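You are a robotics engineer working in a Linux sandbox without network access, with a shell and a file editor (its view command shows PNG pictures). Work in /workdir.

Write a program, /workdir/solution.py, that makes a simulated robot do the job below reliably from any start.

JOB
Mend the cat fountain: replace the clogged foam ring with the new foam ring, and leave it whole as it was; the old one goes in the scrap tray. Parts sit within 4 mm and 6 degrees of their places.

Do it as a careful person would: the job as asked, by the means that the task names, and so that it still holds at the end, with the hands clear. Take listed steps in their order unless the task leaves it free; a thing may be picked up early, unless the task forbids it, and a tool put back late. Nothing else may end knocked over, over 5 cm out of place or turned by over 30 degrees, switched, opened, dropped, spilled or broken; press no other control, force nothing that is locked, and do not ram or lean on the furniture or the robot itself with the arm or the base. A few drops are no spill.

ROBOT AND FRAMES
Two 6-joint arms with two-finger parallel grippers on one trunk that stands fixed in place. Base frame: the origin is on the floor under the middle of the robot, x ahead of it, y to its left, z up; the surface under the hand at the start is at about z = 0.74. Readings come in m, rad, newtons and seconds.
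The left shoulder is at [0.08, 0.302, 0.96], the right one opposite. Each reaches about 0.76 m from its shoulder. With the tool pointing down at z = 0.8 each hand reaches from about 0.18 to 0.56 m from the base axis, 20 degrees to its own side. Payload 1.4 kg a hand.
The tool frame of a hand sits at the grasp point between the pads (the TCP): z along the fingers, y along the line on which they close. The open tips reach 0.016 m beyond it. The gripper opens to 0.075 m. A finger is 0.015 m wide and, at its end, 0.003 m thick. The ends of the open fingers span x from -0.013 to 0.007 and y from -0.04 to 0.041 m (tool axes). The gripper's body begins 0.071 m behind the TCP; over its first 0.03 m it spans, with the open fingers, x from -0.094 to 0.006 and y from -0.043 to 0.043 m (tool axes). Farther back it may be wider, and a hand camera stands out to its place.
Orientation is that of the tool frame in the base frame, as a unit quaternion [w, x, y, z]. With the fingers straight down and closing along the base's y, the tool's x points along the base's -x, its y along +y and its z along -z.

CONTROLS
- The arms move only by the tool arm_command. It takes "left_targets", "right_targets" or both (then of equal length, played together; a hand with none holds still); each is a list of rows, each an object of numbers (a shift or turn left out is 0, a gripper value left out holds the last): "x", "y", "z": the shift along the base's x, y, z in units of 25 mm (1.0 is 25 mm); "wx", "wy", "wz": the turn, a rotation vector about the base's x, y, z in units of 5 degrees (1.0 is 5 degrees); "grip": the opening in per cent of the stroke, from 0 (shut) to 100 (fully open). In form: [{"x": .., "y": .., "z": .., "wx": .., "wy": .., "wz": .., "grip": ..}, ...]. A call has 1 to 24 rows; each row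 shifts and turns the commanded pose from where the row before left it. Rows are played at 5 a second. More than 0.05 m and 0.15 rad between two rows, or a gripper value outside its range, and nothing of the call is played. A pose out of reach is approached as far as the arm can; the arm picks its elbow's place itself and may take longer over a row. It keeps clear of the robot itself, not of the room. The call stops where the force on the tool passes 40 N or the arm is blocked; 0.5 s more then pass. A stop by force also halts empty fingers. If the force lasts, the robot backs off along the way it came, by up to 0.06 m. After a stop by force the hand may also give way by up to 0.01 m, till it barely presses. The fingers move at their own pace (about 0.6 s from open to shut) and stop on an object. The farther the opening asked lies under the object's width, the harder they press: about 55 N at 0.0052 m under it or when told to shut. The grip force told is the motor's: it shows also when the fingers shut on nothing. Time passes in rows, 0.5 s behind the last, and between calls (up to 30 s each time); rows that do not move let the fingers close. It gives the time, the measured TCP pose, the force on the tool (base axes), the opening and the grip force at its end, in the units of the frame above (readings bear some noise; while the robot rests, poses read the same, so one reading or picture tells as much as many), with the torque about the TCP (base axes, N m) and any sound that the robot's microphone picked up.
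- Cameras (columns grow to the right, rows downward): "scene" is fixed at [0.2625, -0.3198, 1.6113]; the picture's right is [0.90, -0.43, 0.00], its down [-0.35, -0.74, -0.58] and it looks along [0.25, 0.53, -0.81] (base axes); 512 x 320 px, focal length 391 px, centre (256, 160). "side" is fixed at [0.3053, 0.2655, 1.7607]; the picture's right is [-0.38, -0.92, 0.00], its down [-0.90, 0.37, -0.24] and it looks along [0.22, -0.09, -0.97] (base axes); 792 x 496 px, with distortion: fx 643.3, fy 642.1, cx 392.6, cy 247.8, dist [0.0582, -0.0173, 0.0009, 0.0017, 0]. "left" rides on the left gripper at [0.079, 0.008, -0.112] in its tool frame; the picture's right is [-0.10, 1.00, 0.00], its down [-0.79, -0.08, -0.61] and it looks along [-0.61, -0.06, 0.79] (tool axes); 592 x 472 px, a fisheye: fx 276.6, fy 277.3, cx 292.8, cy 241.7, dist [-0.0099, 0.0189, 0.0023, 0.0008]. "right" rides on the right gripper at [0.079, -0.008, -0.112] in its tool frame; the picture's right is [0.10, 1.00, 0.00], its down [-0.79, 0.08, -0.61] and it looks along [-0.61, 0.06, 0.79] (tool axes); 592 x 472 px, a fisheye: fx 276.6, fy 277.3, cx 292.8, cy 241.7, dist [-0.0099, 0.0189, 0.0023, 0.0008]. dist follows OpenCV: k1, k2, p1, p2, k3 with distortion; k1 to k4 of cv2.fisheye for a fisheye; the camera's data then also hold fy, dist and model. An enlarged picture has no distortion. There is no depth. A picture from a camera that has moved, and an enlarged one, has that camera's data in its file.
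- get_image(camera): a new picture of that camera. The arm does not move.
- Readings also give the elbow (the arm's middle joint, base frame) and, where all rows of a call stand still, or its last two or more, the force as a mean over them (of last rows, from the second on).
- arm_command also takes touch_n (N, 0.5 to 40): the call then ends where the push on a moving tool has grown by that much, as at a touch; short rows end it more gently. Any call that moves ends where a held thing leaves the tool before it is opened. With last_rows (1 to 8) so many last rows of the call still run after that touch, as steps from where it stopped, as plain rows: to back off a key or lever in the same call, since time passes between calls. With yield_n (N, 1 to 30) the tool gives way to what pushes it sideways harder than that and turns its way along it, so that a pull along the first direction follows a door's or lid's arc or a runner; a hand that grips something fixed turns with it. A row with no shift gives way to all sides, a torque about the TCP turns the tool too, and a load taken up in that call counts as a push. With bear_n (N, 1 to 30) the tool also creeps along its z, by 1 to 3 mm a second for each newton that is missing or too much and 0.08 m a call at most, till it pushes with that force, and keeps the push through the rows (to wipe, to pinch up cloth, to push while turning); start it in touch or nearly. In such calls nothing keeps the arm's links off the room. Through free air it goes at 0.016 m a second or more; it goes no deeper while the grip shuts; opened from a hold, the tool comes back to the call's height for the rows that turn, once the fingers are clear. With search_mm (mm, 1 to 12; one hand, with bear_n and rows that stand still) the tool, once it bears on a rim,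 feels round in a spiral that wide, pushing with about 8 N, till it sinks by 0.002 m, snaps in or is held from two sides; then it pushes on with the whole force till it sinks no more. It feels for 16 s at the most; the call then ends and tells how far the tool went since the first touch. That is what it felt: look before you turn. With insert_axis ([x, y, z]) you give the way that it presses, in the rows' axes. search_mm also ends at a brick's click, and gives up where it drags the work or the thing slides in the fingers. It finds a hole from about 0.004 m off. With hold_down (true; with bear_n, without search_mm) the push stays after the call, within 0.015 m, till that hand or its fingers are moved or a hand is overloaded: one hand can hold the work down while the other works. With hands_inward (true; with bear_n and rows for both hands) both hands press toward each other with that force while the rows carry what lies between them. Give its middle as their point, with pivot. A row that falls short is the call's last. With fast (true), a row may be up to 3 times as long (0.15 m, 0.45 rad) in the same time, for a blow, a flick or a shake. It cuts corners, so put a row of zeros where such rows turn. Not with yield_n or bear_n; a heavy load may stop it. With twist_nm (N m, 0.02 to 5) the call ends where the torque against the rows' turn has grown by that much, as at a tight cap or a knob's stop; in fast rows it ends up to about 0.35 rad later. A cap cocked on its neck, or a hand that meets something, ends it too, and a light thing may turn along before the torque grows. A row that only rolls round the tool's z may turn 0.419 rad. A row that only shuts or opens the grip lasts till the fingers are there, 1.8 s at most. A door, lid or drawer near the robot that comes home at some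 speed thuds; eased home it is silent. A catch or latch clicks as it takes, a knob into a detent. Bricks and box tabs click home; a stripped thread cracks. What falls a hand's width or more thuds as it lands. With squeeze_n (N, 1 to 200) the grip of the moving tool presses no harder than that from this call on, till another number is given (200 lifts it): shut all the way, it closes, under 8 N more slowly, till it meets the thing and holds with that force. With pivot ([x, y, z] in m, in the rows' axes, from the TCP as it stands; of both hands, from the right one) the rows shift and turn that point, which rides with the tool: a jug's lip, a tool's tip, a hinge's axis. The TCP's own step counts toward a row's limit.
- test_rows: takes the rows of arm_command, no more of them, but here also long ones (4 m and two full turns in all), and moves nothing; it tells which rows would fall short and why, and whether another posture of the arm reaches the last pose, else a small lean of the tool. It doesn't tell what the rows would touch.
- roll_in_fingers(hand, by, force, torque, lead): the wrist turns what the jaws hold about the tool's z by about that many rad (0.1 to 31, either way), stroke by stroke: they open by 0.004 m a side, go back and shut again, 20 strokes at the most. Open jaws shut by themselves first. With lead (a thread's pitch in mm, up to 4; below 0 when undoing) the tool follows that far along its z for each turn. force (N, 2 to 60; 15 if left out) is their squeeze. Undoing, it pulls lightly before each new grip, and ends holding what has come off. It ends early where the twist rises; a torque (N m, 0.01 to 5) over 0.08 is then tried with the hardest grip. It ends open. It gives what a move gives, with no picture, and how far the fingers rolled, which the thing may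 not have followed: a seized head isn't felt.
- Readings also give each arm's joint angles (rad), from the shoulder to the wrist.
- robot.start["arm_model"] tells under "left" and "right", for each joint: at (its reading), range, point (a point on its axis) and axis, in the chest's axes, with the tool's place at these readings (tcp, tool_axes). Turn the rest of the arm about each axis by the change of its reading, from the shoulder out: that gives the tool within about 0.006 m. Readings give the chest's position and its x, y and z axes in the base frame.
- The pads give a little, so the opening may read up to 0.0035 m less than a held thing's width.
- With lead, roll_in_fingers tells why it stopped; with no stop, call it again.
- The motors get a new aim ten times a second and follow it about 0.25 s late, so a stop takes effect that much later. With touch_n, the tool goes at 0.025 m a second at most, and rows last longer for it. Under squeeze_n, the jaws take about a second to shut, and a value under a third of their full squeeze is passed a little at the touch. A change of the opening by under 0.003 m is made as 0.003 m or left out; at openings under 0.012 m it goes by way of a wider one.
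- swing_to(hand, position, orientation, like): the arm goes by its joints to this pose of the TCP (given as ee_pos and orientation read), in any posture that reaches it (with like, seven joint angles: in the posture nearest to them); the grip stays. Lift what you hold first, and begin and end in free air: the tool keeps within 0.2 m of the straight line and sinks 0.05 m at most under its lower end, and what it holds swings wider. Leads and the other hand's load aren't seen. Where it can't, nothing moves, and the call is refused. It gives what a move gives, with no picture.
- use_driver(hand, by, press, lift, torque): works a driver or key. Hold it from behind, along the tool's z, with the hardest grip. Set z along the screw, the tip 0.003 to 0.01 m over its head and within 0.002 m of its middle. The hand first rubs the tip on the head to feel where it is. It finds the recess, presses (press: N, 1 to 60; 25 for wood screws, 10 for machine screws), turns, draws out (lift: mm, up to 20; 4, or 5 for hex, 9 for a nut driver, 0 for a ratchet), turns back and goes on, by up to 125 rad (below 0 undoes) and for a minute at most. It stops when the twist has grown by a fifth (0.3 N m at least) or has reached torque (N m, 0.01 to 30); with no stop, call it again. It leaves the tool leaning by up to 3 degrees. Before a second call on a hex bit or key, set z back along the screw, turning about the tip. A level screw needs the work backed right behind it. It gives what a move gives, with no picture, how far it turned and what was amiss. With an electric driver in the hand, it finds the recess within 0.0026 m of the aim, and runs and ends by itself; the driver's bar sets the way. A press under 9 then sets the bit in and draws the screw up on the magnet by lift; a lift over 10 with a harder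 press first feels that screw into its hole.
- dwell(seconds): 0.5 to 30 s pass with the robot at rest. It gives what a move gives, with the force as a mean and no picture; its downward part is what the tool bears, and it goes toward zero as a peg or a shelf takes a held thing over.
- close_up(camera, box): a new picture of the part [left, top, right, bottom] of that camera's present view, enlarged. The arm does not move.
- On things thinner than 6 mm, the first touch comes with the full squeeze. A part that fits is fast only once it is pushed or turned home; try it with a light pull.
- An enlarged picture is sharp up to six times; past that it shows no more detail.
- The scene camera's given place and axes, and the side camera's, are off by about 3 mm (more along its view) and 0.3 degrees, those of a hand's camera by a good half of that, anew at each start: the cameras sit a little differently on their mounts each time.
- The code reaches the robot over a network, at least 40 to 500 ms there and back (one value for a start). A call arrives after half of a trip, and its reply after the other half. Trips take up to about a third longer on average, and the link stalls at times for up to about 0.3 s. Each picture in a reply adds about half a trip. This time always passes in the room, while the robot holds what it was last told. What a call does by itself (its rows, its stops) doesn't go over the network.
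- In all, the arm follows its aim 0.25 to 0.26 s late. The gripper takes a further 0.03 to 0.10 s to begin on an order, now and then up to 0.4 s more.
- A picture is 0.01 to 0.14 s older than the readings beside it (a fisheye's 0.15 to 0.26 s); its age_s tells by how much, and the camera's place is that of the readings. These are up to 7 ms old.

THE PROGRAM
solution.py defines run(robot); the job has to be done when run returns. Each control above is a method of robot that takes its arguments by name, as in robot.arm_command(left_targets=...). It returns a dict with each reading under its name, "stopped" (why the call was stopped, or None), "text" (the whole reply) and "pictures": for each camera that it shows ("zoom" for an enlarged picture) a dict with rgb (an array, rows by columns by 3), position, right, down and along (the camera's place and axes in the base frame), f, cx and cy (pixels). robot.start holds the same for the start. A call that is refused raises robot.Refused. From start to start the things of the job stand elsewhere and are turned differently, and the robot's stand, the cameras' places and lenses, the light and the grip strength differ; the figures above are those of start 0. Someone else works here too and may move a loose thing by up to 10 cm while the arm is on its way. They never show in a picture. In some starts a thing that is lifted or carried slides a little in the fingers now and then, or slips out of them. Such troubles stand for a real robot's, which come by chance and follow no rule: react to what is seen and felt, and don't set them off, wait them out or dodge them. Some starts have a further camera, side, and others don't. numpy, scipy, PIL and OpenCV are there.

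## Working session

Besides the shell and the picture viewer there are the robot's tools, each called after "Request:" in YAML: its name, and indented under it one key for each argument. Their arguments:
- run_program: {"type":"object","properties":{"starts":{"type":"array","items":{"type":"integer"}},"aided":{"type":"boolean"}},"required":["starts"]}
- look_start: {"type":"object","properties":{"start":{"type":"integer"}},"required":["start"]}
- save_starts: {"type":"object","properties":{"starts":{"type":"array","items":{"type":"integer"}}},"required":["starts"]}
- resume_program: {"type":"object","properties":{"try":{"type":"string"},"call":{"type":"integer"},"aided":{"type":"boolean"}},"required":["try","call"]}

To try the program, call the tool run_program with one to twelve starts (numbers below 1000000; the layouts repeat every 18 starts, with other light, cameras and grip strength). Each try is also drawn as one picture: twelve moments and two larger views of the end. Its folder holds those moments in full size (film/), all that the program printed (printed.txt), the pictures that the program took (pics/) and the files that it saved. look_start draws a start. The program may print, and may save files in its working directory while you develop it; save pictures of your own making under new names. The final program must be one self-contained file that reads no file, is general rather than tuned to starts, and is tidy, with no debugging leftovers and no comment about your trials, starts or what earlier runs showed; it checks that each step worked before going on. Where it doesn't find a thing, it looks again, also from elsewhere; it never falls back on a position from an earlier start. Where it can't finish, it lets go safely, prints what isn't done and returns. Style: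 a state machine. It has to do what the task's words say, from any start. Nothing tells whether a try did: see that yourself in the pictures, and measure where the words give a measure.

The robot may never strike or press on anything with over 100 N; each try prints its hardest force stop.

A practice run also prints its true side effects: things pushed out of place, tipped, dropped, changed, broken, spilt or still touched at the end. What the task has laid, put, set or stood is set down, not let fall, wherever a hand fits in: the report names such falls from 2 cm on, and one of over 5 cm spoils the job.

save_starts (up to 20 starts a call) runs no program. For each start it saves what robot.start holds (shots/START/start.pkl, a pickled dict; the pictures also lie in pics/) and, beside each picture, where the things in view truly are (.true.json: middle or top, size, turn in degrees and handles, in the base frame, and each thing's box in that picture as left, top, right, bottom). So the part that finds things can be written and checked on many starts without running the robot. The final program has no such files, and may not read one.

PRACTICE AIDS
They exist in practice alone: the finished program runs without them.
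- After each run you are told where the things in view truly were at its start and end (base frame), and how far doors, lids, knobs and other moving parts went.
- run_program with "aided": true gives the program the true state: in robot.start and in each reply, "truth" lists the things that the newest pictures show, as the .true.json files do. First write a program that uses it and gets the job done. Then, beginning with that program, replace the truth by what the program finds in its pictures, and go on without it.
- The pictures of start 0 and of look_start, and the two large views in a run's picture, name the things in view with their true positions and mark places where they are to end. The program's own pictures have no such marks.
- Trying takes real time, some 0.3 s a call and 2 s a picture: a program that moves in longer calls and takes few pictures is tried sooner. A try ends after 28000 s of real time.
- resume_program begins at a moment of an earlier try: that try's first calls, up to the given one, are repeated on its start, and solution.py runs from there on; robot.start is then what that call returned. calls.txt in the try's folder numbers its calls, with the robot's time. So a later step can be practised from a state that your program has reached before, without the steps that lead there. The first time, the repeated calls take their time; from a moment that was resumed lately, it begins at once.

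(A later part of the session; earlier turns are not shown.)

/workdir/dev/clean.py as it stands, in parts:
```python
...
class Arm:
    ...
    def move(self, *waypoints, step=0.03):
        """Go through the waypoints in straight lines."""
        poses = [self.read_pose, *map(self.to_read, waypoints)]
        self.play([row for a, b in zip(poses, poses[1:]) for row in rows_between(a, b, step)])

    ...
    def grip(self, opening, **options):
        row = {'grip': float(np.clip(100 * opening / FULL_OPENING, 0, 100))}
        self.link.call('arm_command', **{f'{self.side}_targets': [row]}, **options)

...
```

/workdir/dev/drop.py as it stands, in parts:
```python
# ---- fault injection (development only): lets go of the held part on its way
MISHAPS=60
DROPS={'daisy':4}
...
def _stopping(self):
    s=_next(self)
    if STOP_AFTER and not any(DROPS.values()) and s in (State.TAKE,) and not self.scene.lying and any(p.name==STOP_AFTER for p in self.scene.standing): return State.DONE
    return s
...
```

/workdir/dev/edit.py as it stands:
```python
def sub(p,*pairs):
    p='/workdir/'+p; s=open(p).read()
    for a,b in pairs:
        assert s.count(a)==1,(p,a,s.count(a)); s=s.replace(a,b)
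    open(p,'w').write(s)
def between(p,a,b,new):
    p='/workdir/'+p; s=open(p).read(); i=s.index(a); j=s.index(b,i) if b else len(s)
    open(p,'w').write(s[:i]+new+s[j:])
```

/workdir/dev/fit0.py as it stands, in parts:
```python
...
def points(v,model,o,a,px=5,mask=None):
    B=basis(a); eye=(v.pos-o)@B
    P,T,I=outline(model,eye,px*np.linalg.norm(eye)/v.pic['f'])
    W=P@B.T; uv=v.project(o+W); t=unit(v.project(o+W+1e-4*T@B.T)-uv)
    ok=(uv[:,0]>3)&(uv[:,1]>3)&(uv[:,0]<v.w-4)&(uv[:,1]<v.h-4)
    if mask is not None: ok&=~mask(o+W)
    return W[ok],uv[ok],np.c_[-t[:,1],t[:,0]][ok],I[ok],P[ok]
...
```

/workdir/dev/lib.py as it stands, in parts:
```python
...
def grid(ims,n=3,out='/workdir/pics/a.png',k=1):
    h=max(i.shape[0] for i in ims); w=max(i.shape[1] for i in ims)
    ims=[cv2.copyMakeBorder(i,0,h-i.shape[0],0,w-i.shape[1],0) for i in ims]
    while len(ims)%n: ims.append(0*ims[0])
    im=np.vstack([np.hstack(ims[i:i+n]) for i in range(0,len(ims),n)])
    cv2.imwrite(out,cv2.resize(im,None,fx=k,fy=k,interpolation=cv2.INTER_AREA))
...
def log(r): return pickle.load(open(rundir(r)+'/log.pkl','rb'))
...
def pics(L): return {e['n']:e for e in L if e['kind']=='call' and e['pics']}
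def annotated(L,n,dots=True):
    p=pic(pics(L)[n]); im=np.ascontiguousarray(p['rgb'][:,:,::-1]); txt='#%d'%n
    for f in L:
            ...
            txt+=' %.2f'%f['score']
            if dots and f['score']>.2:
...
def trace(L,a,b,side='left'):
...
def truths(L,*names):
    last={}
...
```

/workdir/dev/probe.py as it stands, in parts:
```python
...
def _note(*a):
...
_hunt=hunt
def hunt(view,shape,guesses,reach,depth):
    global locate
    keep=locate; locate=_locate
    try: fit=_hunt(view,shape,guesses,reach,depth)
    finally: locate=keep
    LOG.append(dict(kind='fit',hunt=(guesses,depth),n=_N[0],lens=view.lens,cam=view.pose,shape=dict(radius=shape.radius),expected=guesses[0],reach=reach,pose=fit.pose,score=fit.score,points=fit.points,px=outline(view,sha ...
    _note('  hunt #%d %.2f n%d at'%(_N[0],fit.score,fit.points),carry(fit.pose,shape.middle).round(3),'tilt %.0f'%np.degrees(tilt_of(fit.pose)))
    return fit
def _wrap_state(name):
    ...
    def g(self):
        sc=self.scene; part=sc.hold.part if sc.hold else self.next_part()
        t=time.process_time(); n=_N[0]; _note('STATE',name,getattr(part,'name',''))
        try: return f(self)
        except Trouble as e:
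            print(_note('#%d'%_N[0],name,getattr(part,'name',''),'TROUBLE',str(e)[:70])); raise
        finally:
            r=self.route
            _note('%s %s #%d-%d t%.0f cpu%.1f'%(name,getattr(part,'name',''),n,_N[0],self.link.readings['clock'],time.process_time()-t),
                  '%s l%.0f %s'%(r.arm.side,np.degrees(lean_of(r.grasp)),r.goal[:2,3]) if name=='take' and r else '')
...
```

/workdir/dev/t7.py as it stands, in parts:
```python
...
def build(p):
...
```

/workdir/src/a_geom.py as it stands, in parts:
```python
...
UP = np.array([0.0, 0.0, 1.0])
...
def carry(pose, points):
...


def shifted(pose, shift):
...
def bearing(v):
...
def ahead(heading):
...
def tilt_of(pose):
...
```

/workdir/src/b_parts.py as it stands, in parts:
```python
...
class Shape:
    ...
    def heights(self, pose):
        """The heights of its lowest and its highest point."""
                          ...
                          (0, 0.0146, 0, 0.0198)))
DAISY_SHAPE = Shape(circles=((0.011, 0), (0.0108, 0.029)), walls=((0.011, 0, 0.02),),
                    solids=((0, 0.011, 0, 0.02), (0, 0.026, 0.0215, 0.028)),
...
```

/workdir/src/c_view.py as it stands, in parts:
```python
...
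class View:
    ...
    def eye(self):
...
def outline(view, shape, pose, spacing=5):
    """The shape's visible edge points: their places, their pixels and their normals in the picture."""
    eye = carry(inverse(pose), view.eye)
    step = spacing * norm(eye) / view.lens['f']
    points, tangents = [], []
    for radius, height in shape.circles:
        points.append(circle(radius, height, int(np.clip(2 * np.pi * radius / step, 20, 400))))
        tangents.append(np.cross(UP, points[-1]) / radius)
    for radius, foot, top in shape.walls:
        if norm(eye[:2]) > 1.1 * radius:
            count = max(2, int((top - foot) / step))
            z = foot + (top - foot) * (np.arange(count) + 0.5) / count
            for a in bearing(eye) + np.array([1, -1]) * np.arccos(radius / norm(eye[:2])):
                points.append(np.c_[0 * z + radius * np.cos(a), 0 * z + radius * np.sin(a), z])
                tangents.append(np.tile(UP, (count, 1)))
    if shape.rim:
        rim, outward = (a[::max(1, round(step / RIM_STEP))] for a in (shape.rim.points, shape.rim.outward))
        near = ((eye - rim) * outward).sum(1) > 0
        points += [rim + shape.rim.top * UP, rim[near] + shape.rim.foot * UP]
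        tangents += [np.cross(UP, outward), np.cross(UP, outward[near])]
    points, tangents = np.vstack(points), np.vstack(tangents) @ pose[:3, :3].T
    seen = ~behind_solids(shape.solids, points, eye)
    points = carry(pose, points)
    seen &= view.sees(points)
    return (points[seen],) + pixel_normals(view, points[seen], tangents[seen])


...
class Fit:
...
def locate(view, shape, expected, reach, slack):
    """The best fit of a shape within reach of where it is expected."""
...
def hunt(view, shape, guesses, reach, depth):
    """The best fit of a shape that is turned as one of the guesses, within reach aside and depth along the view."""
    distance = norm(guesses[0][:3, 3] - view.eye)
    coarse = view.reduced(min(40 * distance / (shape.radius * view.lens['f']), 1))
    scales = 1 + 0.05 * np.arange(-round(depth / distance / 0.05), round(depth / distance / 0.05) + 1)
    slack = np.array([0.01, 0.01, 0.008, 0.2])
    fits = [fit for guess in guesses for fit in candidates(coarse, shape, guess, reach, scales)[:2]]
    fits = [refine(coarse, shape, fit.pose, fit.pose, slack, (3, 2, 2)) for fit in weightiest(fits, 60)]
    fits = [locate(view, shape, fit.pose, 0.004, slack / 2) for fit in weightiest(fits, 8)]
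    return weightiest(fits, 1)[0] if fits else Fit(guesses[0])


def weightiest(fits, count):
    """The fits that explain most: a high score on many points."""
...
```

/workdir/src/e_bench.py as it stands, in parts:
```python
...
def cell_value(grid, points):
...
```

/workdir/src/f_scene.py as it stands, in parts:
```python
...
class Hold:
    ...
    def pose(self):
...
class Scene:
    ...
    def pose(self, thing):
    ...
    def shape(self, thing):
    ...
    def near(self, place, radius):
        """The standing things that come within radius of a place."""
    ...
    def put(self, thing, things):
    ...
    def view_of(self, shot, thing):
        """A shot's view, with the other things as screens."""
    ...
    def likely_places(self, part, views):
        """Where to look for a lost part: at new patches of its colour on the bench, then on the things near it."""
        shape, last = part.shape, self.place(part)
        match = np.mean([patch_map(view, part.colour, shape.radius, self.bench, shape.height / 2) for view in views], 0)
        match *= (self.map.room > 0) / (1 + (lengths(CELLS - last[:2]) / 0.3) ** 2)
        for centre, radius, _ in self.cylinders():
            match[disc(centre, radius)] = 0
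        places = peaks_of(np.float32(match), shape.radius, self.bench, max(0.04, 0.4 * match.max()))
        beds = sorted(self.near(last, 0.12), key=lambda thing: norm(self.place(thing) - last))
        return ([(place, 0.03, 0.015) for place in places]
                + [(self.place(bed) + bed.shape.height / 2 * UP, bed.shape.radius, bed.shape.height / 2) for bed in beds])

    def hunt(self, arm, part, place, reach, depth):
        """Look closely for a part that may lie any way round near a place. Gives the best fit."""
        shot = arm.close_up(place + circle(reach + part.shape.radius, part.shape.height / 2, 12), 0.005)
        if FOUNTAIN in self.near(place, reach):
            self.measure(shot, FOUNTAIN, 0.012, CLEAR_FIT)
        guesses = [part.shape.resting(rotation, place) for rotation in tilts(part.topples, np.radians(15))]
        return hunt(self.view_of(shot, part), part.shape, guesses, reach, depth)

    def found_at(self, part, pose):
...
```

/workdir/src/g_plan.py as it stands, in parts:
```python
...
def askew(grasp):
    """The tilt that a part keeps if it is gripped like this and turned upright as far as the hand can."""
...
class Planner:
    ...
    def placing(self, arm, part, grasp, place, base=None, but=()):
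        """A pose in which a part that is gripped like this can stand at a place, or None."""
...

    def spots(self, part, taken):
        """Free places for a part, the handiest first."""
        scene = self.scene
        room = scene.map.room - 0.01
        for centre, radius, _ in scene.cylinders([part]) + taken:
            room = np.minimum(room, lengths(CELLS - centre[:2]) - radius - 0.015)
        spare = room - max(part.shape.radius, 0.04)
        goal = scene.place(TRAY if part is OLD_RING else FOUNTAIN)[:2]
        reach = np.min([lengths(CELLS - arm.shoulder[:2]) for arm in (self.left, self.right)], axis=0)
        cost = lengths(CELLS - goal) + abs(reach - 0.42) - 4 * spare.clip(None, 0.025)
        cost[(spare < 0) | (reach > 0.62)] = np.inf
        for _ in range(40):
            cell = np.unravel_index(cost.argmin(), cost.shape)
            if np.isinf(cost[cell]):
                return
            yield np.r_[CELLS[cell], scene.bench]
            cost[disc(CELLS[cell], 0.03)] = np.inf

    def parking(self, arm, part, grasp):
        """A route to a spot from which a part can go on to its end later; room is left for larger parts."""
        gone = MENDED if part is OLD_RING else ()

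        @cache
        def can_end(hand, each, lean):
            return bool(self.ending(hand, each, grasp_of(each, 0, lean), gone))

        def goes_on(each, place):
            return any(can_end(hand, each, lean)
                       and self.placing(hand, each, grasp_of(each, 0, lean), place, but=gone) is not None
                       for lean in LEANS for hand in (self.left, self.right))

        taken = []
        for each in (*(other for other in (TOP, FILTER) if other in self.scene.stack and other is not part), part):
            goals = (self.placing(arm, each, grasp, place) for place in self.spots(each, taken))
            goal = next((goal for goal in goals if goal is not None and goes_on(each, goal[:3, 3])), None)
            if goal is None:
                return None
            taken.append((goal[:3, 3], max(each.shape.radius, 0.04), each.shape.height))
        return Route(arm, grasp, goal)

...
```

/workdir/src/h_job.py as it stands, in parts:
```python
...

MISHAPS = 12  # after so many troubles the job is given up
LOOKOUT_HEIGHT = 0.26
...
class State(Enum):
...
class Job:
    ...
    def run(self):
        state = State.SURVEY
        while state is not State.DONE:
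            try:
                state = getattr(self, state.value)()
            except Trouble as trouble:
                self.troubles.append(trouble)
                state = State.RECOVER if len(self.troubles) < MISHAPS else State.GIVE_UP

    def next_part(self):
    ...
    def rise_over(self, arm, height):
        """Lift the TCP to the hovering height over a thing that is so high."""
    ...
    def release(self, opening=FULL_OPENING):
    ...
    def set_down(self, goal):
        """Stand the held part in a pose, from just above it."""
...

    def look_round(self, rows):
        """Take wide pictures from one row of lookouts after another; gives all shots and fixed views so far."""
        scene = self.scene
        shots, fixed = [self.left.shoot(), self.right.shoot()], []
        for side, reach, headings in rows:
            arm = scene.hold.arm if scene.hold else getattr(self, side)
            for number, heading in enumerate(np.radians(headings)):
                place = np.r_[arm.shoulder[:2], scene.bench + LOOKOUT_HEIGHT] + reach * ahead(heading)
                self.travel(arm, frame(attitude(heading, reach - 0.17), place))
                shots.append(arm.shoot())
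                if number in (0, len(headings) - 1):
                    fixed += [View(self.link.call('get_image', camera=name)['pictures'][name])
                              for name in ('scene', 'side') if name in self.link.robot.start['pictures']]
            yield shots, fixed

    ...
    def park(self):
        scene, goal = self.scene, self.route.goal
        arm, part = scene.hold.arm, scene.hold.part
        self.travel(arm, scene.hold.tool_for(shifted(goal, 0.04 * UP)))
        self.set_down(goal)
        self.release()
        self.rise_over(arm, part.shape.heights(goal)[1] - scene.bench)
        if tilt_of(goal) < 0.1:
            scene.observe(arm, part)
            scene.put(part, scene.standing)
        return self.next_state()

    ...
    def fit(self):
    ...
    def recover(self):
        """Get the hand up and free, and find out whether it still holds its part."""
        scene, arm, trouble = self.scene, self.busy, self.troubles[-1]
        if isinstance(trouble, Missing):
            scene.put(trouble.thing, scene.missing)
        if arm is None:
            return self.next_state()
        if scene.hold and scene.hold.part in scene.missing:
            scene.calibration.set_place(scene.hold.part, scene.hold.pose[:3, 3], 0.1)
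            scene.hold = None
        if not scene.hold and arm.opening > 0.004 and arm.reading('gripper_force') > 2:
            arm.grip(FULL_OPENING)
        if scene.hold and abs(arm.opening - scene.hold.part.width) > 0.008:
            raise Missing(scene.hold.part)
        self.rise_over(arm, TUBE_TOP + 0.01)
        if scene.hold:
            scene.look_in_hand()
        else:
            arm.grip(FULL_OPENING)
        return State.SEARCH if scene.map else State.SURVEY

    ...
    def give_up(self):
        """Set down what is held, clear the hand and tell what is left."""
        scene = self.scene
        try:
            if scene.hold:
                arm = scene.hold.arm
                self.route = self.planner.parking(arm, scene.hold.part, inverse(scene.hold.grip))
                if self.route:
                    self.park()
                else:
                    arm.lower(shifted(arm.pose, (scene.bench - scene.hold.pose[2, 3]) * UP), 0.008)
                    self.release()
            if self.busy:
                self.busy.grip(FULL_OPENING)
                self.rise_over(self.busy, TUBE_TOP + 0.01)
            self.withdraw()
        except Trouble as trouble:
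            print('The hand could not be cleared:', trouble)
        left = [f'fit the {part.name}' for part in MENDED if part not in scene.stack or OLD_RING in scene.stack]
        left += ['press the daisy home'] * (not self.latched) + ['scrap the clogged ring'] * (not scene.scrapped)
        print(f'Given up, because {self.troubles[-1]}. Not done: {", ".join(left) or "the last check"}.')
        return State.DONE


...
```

```bash
cd /workdir; cat >> dev/lib.py <<'E'
def story(L,a=0,b=1e9,*names):
    """notes without repeats, with the truth of the named things at each hunt"""
    P=pics(L); last=''
    for e in L:
        if e['kind']!='note' or not a<=e['n']<=b: continue
        t=e['text']
        if t.startswith(('STATE','recover','search','fit ','park ')) and 'TROUBLE' not in t or 'no way' in t and 'no way' in last: continue
        if t.startswith('take') and 'no way' in last and e['n']==n0: continue
        if 'no way' in t: n0=e['n']
        if 'no way' in last and t.startswith('take') and '#%d-%d'%(e['n'],e['n']) in t: continue
        last=t; extra=''
        if 'hunt' in t:
            extra=[(x['centre'],x['tilt']) for x in P[e['n']]['r'].get('truth') or [] if any(k in x['name'] for k in names) and 'centre' in x]
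        print(t[:130],extra)
E
cat > /tmp/p.py <<'E'
exec(open('/workdir/dev/lib.py').read())
for r in ('21:0','21:3'):
    L=log(r); story(L,30,1e9,'daisy'); print()
E
python3 /tmp/p.py
```

```text
  #32  heard: pop 
loosen daisy #15-34 t51 cpu1.9  
take daisy #34-54 t71 cpu2.0 left l20 [0.385 0.32 ] 
DROP #55 daisy [0.404 0.317 0.848] 
  #56  heard: thud 
#57 park daisy TROUBLE injected drop 
#57 recover daisy TROUBLE the daisy is not found 
  hunt #72 0.53 n173 at [0.401 0.316 0.756] tilt 2 [([0.408, 0.315, 0.756], 0)]
take top #72-90 t105 cpu1.2 left l20 [0.395 0.185] 
take filter #105-131 t143 cpu1.2 left l20 [0.45  0.455] 
take clogged ring #146-170 t178 cpu1.4 left l35 [ 0.5219 -0.0591] 
scrap clogged ring #170-187 t193 cpu0.8  
take new ring #187-205 t208 cpu1.0 left l20 [0.5478 0.2959] 
  #218 stopped in row 1 (left hand): the held thing left the tool; the commanded pose is now the measured one 
#218 fit new ring TROUBLE stopped in row 1 (left hand): the held thing left the tool; the comman 
take filter #254-270 t264 cpu1.0 left l20 [0.5475 0.296 ] 
take top #318-332 t312 cpu1.0 left l20 [0.5475 0.2958] 
take daisy #354-369 t344 cpu1.4 left l20 [0.5473 0.2969] 
DROP #370 daisy [0.488 0.307 0.875] 
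#372 fit daisy TROUBLE injected drop 
#372 recover daisy TROUBLE the daisy is not found 
  hunt #385 0.00 n0 at [0.635 0.355 0.756] tilt 0 [([0.518, 0.323, 0.823], 54)]
  hunt #387 0.65 n28 at [0.584 0.373 0.764] tilt 74 [([0.527, 0.327, 0.827], 68)]
#387 take daisy TROUBLE no way was found to move the daisy 
give_up daisy #443-445 t412 cpu0.0  

  #31  heard: pop 
loosen daisy #15-33 t52 cpu2.0  
take daisy #33-50 t72 cpu2.0 left l20 [0.53 0.27] 
DROP #51 daisy [0.5   0.224 0.863] 
#53 park daisy TROUBLE injected drop 
#53 recover daisy TROUBLE the daisy is not found 
  hunt #68 0.62 n163 at [0.526 0.265 0.757] tilt 179 [([0.524, 0.27, 0.756], 180)]
#71 take daisy TROUBLE the daisy is not found 
take daisy #68-71 t99 cpu1.4 left l-150 [ 0.3922 -0.0234] 
  hunt #89 0.64 n161 at [0.465 0.282 0.757] tilt 179 [([0.464, 0.287, 0.756], 180)]
take daisy #89-109 t143 cpu1.6 left l140 [0.4816 0.2939] 
  hunt #136 0.62 n161 at [0.559 0.273 0.756] tilt 179 [([0.558, 0.279, 0.756], 180)]
take daisy #136-155 t197 cpu2.2 left l-140 [ 0.3914 -0.0243] 
  hunt #183 0.65 n201 at [ 0.427 -0.006  0.76 ] tilt 179 [([0.428, 0.0, 0.756], 180)]
take daisy #183-205 t259 cpu1.5 left l140 [ 0.4163 -0.0272] 
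  hunt #235 0.53 n239 at [ 0.415 -0.037  0.757] tilt 55 [([0.419, -0.031, 0.758], 54)]
take daisy #235-251 t319 cpu2.0 right l50 [ 0.43 -0.03] 
DROP #252 daisy [ 0.416 -0.03   0.78 ] 
#254 park daisy TROUBLE injected drop 
#254 recover daisy TROUBLE the daisy is not found 
  hunt #272 0.64 n159 at [ 0.483 -0.035  0.759] tilt 179 [([0.478, -0.031, 0.756], 180)]
take daisy #272-302 t382 cpu1.7 left l140 [ 0.4163 -0.0272] 
  hunt #331 0.59 n164 at [ 0.495 -0.03   0.759] tilt 179 [([0.491, -0.029, 0.756], 180)]
take daisy #331-356 t456 cpu1.4 left l140 [ 0.4163 -0.0272] 
  hunt #383 0.55 n234 at [ 0.416 -0.023  0.757] tilt 54 [([0.42, -0.017, 0.758], 54)]
take daisy #383-402 t515 cpu2.1 right l50 [ 0.43 -0.03] 
DROP #403 daisy [ 0.422 -0.023  0.815] 
#405 park daisy TROUBLE injected drop 
#405 recover daisy TROUBLE the daisy is not found 
  hunt #424 0.53 n174 at [ 0.403 -0.002  0.759] tilt 54 [([0.405, 0.005, 0.758], 54)]
take daisy #424-447 t574 cpu1.8 right l60 [ 0.4281 -0.0314] 
  hunt #477 0.61 n171 at [ 0.422 -0.036  0.756] tilt 1 [([0.423, -0.03, 0.756], 0)]
take top #477-496 t631 cpu1.1 left l20 [0.42 0.51] 
take filter #510-529 t668 cpu1.1 left l20 [0.475 0.3  ] 
take clogged ring #544-568 t709 cpu2.5 left l20 [0.505 0.   ] 
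take new ring #582-598 t745 cpu1.7 right l20 [0.355 0.015] 
take new ring #612-627 t778 cpu1.0 left l20 [0.4348 0.1403] 
take filter #651-667 t817 cpu1.0 left l20 [0.4352 0.1415] 
take top #705-719 t866 cpu0.9 left l20 [0.4351 0.1413] 
take daisy #750-765 t911 cpu1.3 left l20 [0.435 0.141] 
DROP #766 daisy [0.435 0.048 0.865] 
  #768  heard: thud, thud 
#768 fit daisy TROUBLE injected drop 
#768 recover daisy TROUBLE the daisy is not found 
  hunt #781 0.28 n158 at [0.464 0.038 0.786] tilt 90 [([0.144, -0.113, 0.062], 180)]
  hunt #783 0.54 n330 at [0.519 0.399 0.772] tilt 103 [([0.144, -0.113, 0.062], 180)]
#783 take daisy TROUBLE no way was found to move the daisy 
give_up daisy #835-837 t994 cpu0.0  
```

```bash
cd /workdir && cat > /tmp/p.py <<'E'
exec(open('/workdir/dev/lib.py').read())
L=log('21:3'); trace(L,96,126); truths([e for e in L if 89<e['n']<140],'daisy')
P=pics(L); ns=[n for n in P if 89<=n<130 and 'zoom' in P[n]['pics']]; 
L0=log('21:0')
grid([annotated(L,n) for n in ns[:5]]+[annotated(L,783),annotated(L0,385),annotated(L0,387)],4,k=.7)
E
python3 /tmp/p.py
```

```text
96   fit r0.026 0.71 233 [466.1 284.2  31.8] tilt [0.3 2. ] moved [-0.2 -0.2 -0.6]
97 cmd [  1.    0.2 -10. ] at [464.5 286.3  36.2] F [-1.5, 0.3, 1.5] o 0.0751 0.1 
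98 cmd [  1.3  -0.7 -10. ] at [463.6 286.3  25. ] F [-3.2, -2.1, 2.4] o 0.0751 0.1 
99 cmd [  2.2  -0.7 -10. ] at [466.5 285.8  16.6] F [-2.5, 0.9, 2.1] o 0.0751 0.1 
100 cmd [-0.8 -0.2 -3.6] at [466.5 285.8  16.5] F [-2.4, 1.5, 8.3] o 0.0751 0.0 
101 cmd [-0.8 -0.2 -3.5] at [466.5 286.   16.7] F [-3.2, -0.1, 10.4] o 0.0751 0.2 
102 cmd [-0.8 -0.4 -3.7] at [466.7 286.2  16.8] F [-2.8, 2.3, 13.1] o 0.0751 0.2 
103 cmd [ 2.6  1.1 10.8] at [466.9 286.   17.4] F [-2.1, 0.1, 2.5] o 0.0751 0.1 
104 cmd [0 0 0] at [466.8 285.9  17.2] F [-0.2, 0.6, 3.2] o 0.056 8.8 grip 0 
105 cmd [-0. -0. 10.] at [466.2 285.5  17.7] F [1.6, 0.0, -1.7] o 0.056 9.1 
106 cmd [ 0.7  0.5 10. ] at [468.1 287.   29.4] F [2.7, 1.0, -3.8] o 0.056 9.4 
107 cmd [-1.3 -1.  10. ] at [466.8 285.6  38.7] F [-0.7, -0.4, -0.3] o 0.056 9.5 
108 cmd [0.  0.4 5.6] at [465.3 284.5  42.9] F [-1.1, -1.1, -0.6] o 0.056 9.3 
109   fit r0.026 0.74 224 [466.9 282.9  57.7] tilt [0.2 2.3] moved [2.2 0.1 0.2]
109 take daisy #89-109 t143 cpu1.6 left l140 [0.4816 0.2939]
109 STATE park daisy
110 cmd [28.6  8.1 30.4] at [492.9 293.   72.1] F [2.4, 1.2, 0.0] o 0.056 9.0 
111 cmd [ 3.7  1.1 -5.8] at [498.3 294.   73.6] F [1.7, -0.2, -0.6] o 0.056 8.6 
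112   fit r0.026 0.7 226 [484.2 297.6  72.1] tilt [ 54.7 -16.9] moved [0.3 0.2 0.2]
113 cmd [ -2.6  -3.4 -26.5] at [494.8 289.2  47.7] F [0.0, 0.6, 2.3] o 0.056 8.8 
114 cmd [ 1.   1.4 -5.9] at [496.3 290.5  41.9] F [-1.9, 0.0, 2.0] o 0.056 9.1 
115 cmd [-0.5 -0.  -6. ] at [495.6 290.1  35.6] F [0.0, 0.5, 1.6] o 0.056 8.9 
116 cmd [ 0.2  0.4 -6. ] at [494.2 291.   29.3] F [-3.5, -0.1, 2.9] o 0.056 9.3 
117 cmd [ 1.6 -0.5 -6. ] at [500.6 289.8  28.7] F [-1.7, 0.3, 3.8] o 0.056 8.5 
118 cmd [-4.9  0.8 -6. ] at [501.2 289.4  27.9] F [-3.7, 1.1, 5.6] o 0.0557 15.9 
119 cmd [10.2 -1.8 10.6] at [501.9 289.9  28.7] F [-0.2, 0.3, 1.5] o 0.0557 15.7 
120 cmd [0 0 0] at [501.8 289.9  28.4] F [-1.1, -0.2, 0.3] o 0.0748 0.0 grip 100 
121 cmd [-0.  -0.  19.9] at [500.9 289.7  41.3] F [1.5, 0.9, -2.6] o 0.0748 0.0 
122 cmd [ 0.8  0.2 19.9] at [500.9 290.1  60.6] F [0.2, 0.1, -2.2] o 0.0748 0.2 
123 cmd [ 0.8 -0.2 19.9] at [501.3 289.3  80.7] F [0.1, -0.7, -1.5] o 0.0748 0.0 
124 cmd [ 0.4  0.6 12.7] at [501.7 290.4  92.2] F [-0.9, 0.5, -1.7] o 0.0748 0.1 
124 park daisy #109-124 t162 cpu0.5 
124 STATE search top
93 daisy spout (0.464, 0.287, 0.756) -54.0 180
109 daisy spout (0.464, 0.288, 0.782) -54.0 180
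112 daisy spout (0.497, 0.299, 0.812) -116.0 91
125 daisy spout (0.558, 0.279, 0.756) 163.0 180
```

View /workdir/pics/a.png

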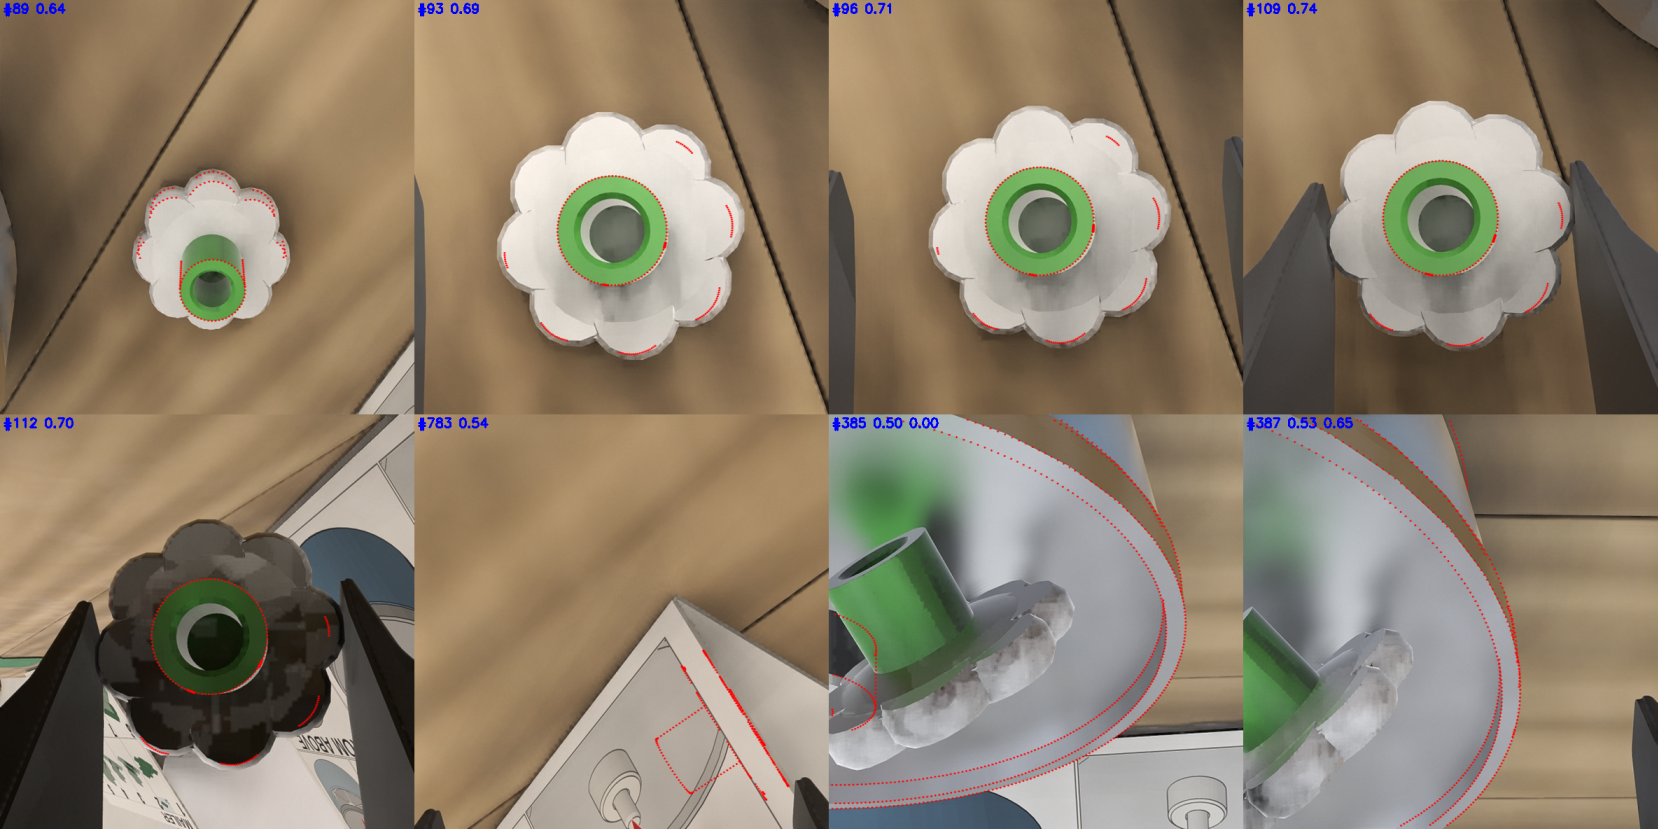

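```bash
cd /workdir
cat > /tmp/ed4.py <<'E'
exec(open('/workdir/dev/edit.py').read())
between('src/c_view.py',"        near = ((eye - rim) * outward)","    points, tangents = np.vstack(points)","""        facing = ((eye - rim) * outward).sum(1) > 0
        for height, in_sight in ((shape.rim.top, eye[2] > shape.rim.top), (shape.rim.foot, eye[2] < shape.rim.foot)):
            points.append(rim[facing | in_sight] + height * UP)
            tangents.append(np.cross(UP, outward[facing | in_sight]))
""")
sub('src/b_parts.py',("circles=((0.011, 0), (0.0108, 0.029))","circles=((0.011, 0), (0.0075, 0), (0.0108, 0.029))"))
sub('src/c_view.py',("""    fits = [locate(view, shape, fit.pose, 0.004, slack / 2) for fit in weightiest(fits, 8)]
    return weightiest(fits, 1)[0] if fits else Fit(guesses[0])
""","""    return weightiest([locate(view, shape, fit.pose, 0.004, slack / 2) for fit in weightiest(fits, 8)], 8)
"""),("The best fit of a shape that is turned as one of the guesses","The best fits of a shape that is turned as one of the guesses"))
sub('src/f_scene.py',("        return hunt(self.view_of(shot, part), part.shape, guesses, reach, depth)\n",
"""        fits = hunt(self.view_of(shot, part), part.shape, guesses, reach, depth)
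        return next((fit for fit in fits if fit.points > 100 and self.borne(part, fit.pose)), Fit(None))

    def borne(self, part, pose):
        \"\"\"Whether a part can lie in this pose: on the bare bench, or on a thing of the job.\"\"\"
        middle, gap = carry(pose, part.shape.middle), part.shape.heights(pose)[0] - self.bench
        beds = self.near(middle, part.shape.radius)
        return (-0.01 < gap < max((self.shape(bed).height for bed in beds), default=0) + 0.01
                and cell_value(self.map.room, middle) > 0)
"""),("match *= (self.map.room > 0) /","match *= (self.map.room > 0.015) /"))
sub('src/g_plan.py',("    def spots(self, part, taken):","    def spots(self, part, taken, elbow_room):"),
('"""Free places for a part, the handiest first."""','"""Free places for a part, the handiest first; elbow_room (m) is how much more room is worth having."""'),
("spare.clip(None, 0.025)","spare.clip(None, elbow_room)"),
("            goals = (self.placing(arm, each, grasp, place) for place in self.spots(each, taken))\n",
"""            goals = (self.placing(arm, each, grasp, place)
                     for place in self.spots(each, taken, 0.06 if askew(grasp) else 0.025))
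"""))
sub('src/h_job.py',("MISHAPS = 12  # after so many troubles the job is given up","MISHAPS, STEPS = 15, 150  # after so many troubles, or states, the job is given up"),
("""        state = State.SURVEY
        while state is not State.DONE:
            try:
                state = getattr(self, state.value)()
            except Trouble as trouble:
                self.troubles.append(trouble)
                state = State.RECOVER if len(self.troubles) < MISHAPS else State.GIVE_UP
""","""        state, steps = State.SURVEY, 0
        while state is not State.DONE:
            steps += 1
            if len(self.troubles) >= MISHAPS or steps > STEPS:
                state = State.GIVE_UP
            try:
                state = getattr(self, state.value)()
            except Trouble as trouble:
                self.troubles.append(trouble)
                state = State.RECOVER
"""),
("""        self.set_down(goal)
        self.release()
        self.rise_over(arm, part.shape.heights""","""        self.set_down(goal)
        if tilt_of(goal) > 1.2:
            self.tip_over(arm, goal)
        self.release()
        self.rise_over(arm, part.shape.heights"""),
("    def look_round(self, rows):",'''    def tip_over(self, arm, pose):
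        """Let a part that stands on its rim swivel in a light grip towards its foot."""
        arm.grip(0, squeeze_n=3)
        arm.move(shifted(arm.pose, -0.016 * ahead(bearing(pose[:3, 2])) - 0.012 * UP), step=0.005)

    def look_round(self, rows):'''),
("""            scene.put(trouble.thing, scene.missing)
""","""            scene.put(trouble.thing, scene.missing)
        for part in list(scene.lying):
            scene.put(part, scene.missing)
"""),
("because {self.troubles[-1]}.","because {self.troubles[-1] if self.troubles else \"it took too many steps\"}."))
sub('dev/probe.py',("    try: fit=_hunt(view,shape,guesses,reach,depth)\n    finally: locate=keep\n","    try: fits=_hunt(view,shape,guesses,reach,depth)\n    finally: locate=keep\n    fit=fits[0] if fits else Fit(guesses[0])\n"),
("np.degrees(tilt_of(fit.pose)))\n    return fit","np.degrees(tilt_of(fit.pose)),[round(f.score,2) for f in fits[1:4]])\n    return fits"),
("            print(_note('#%d'%_N[0],name,getattr(part,'name',''),'TROUBLE',str(e)[:70])); raise","            t_=_note('#%d'%_N[0],name,getattr(part,'name',''),'TROUBLE',str(e).replace('stopped in row','')[:60])\n            if len(self.troubles)<6: print(t_)\n            raise"))
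sub('dev/drop.py',("MISHAPS=60","MISHAPS=30"),(" and not any(DROPS.values()) and s in"," and not any(DROPS.values()) and s in"))
E
python3 /tmp/ed4.py; dev/build.sh probe
```

```text
1906 lines
```

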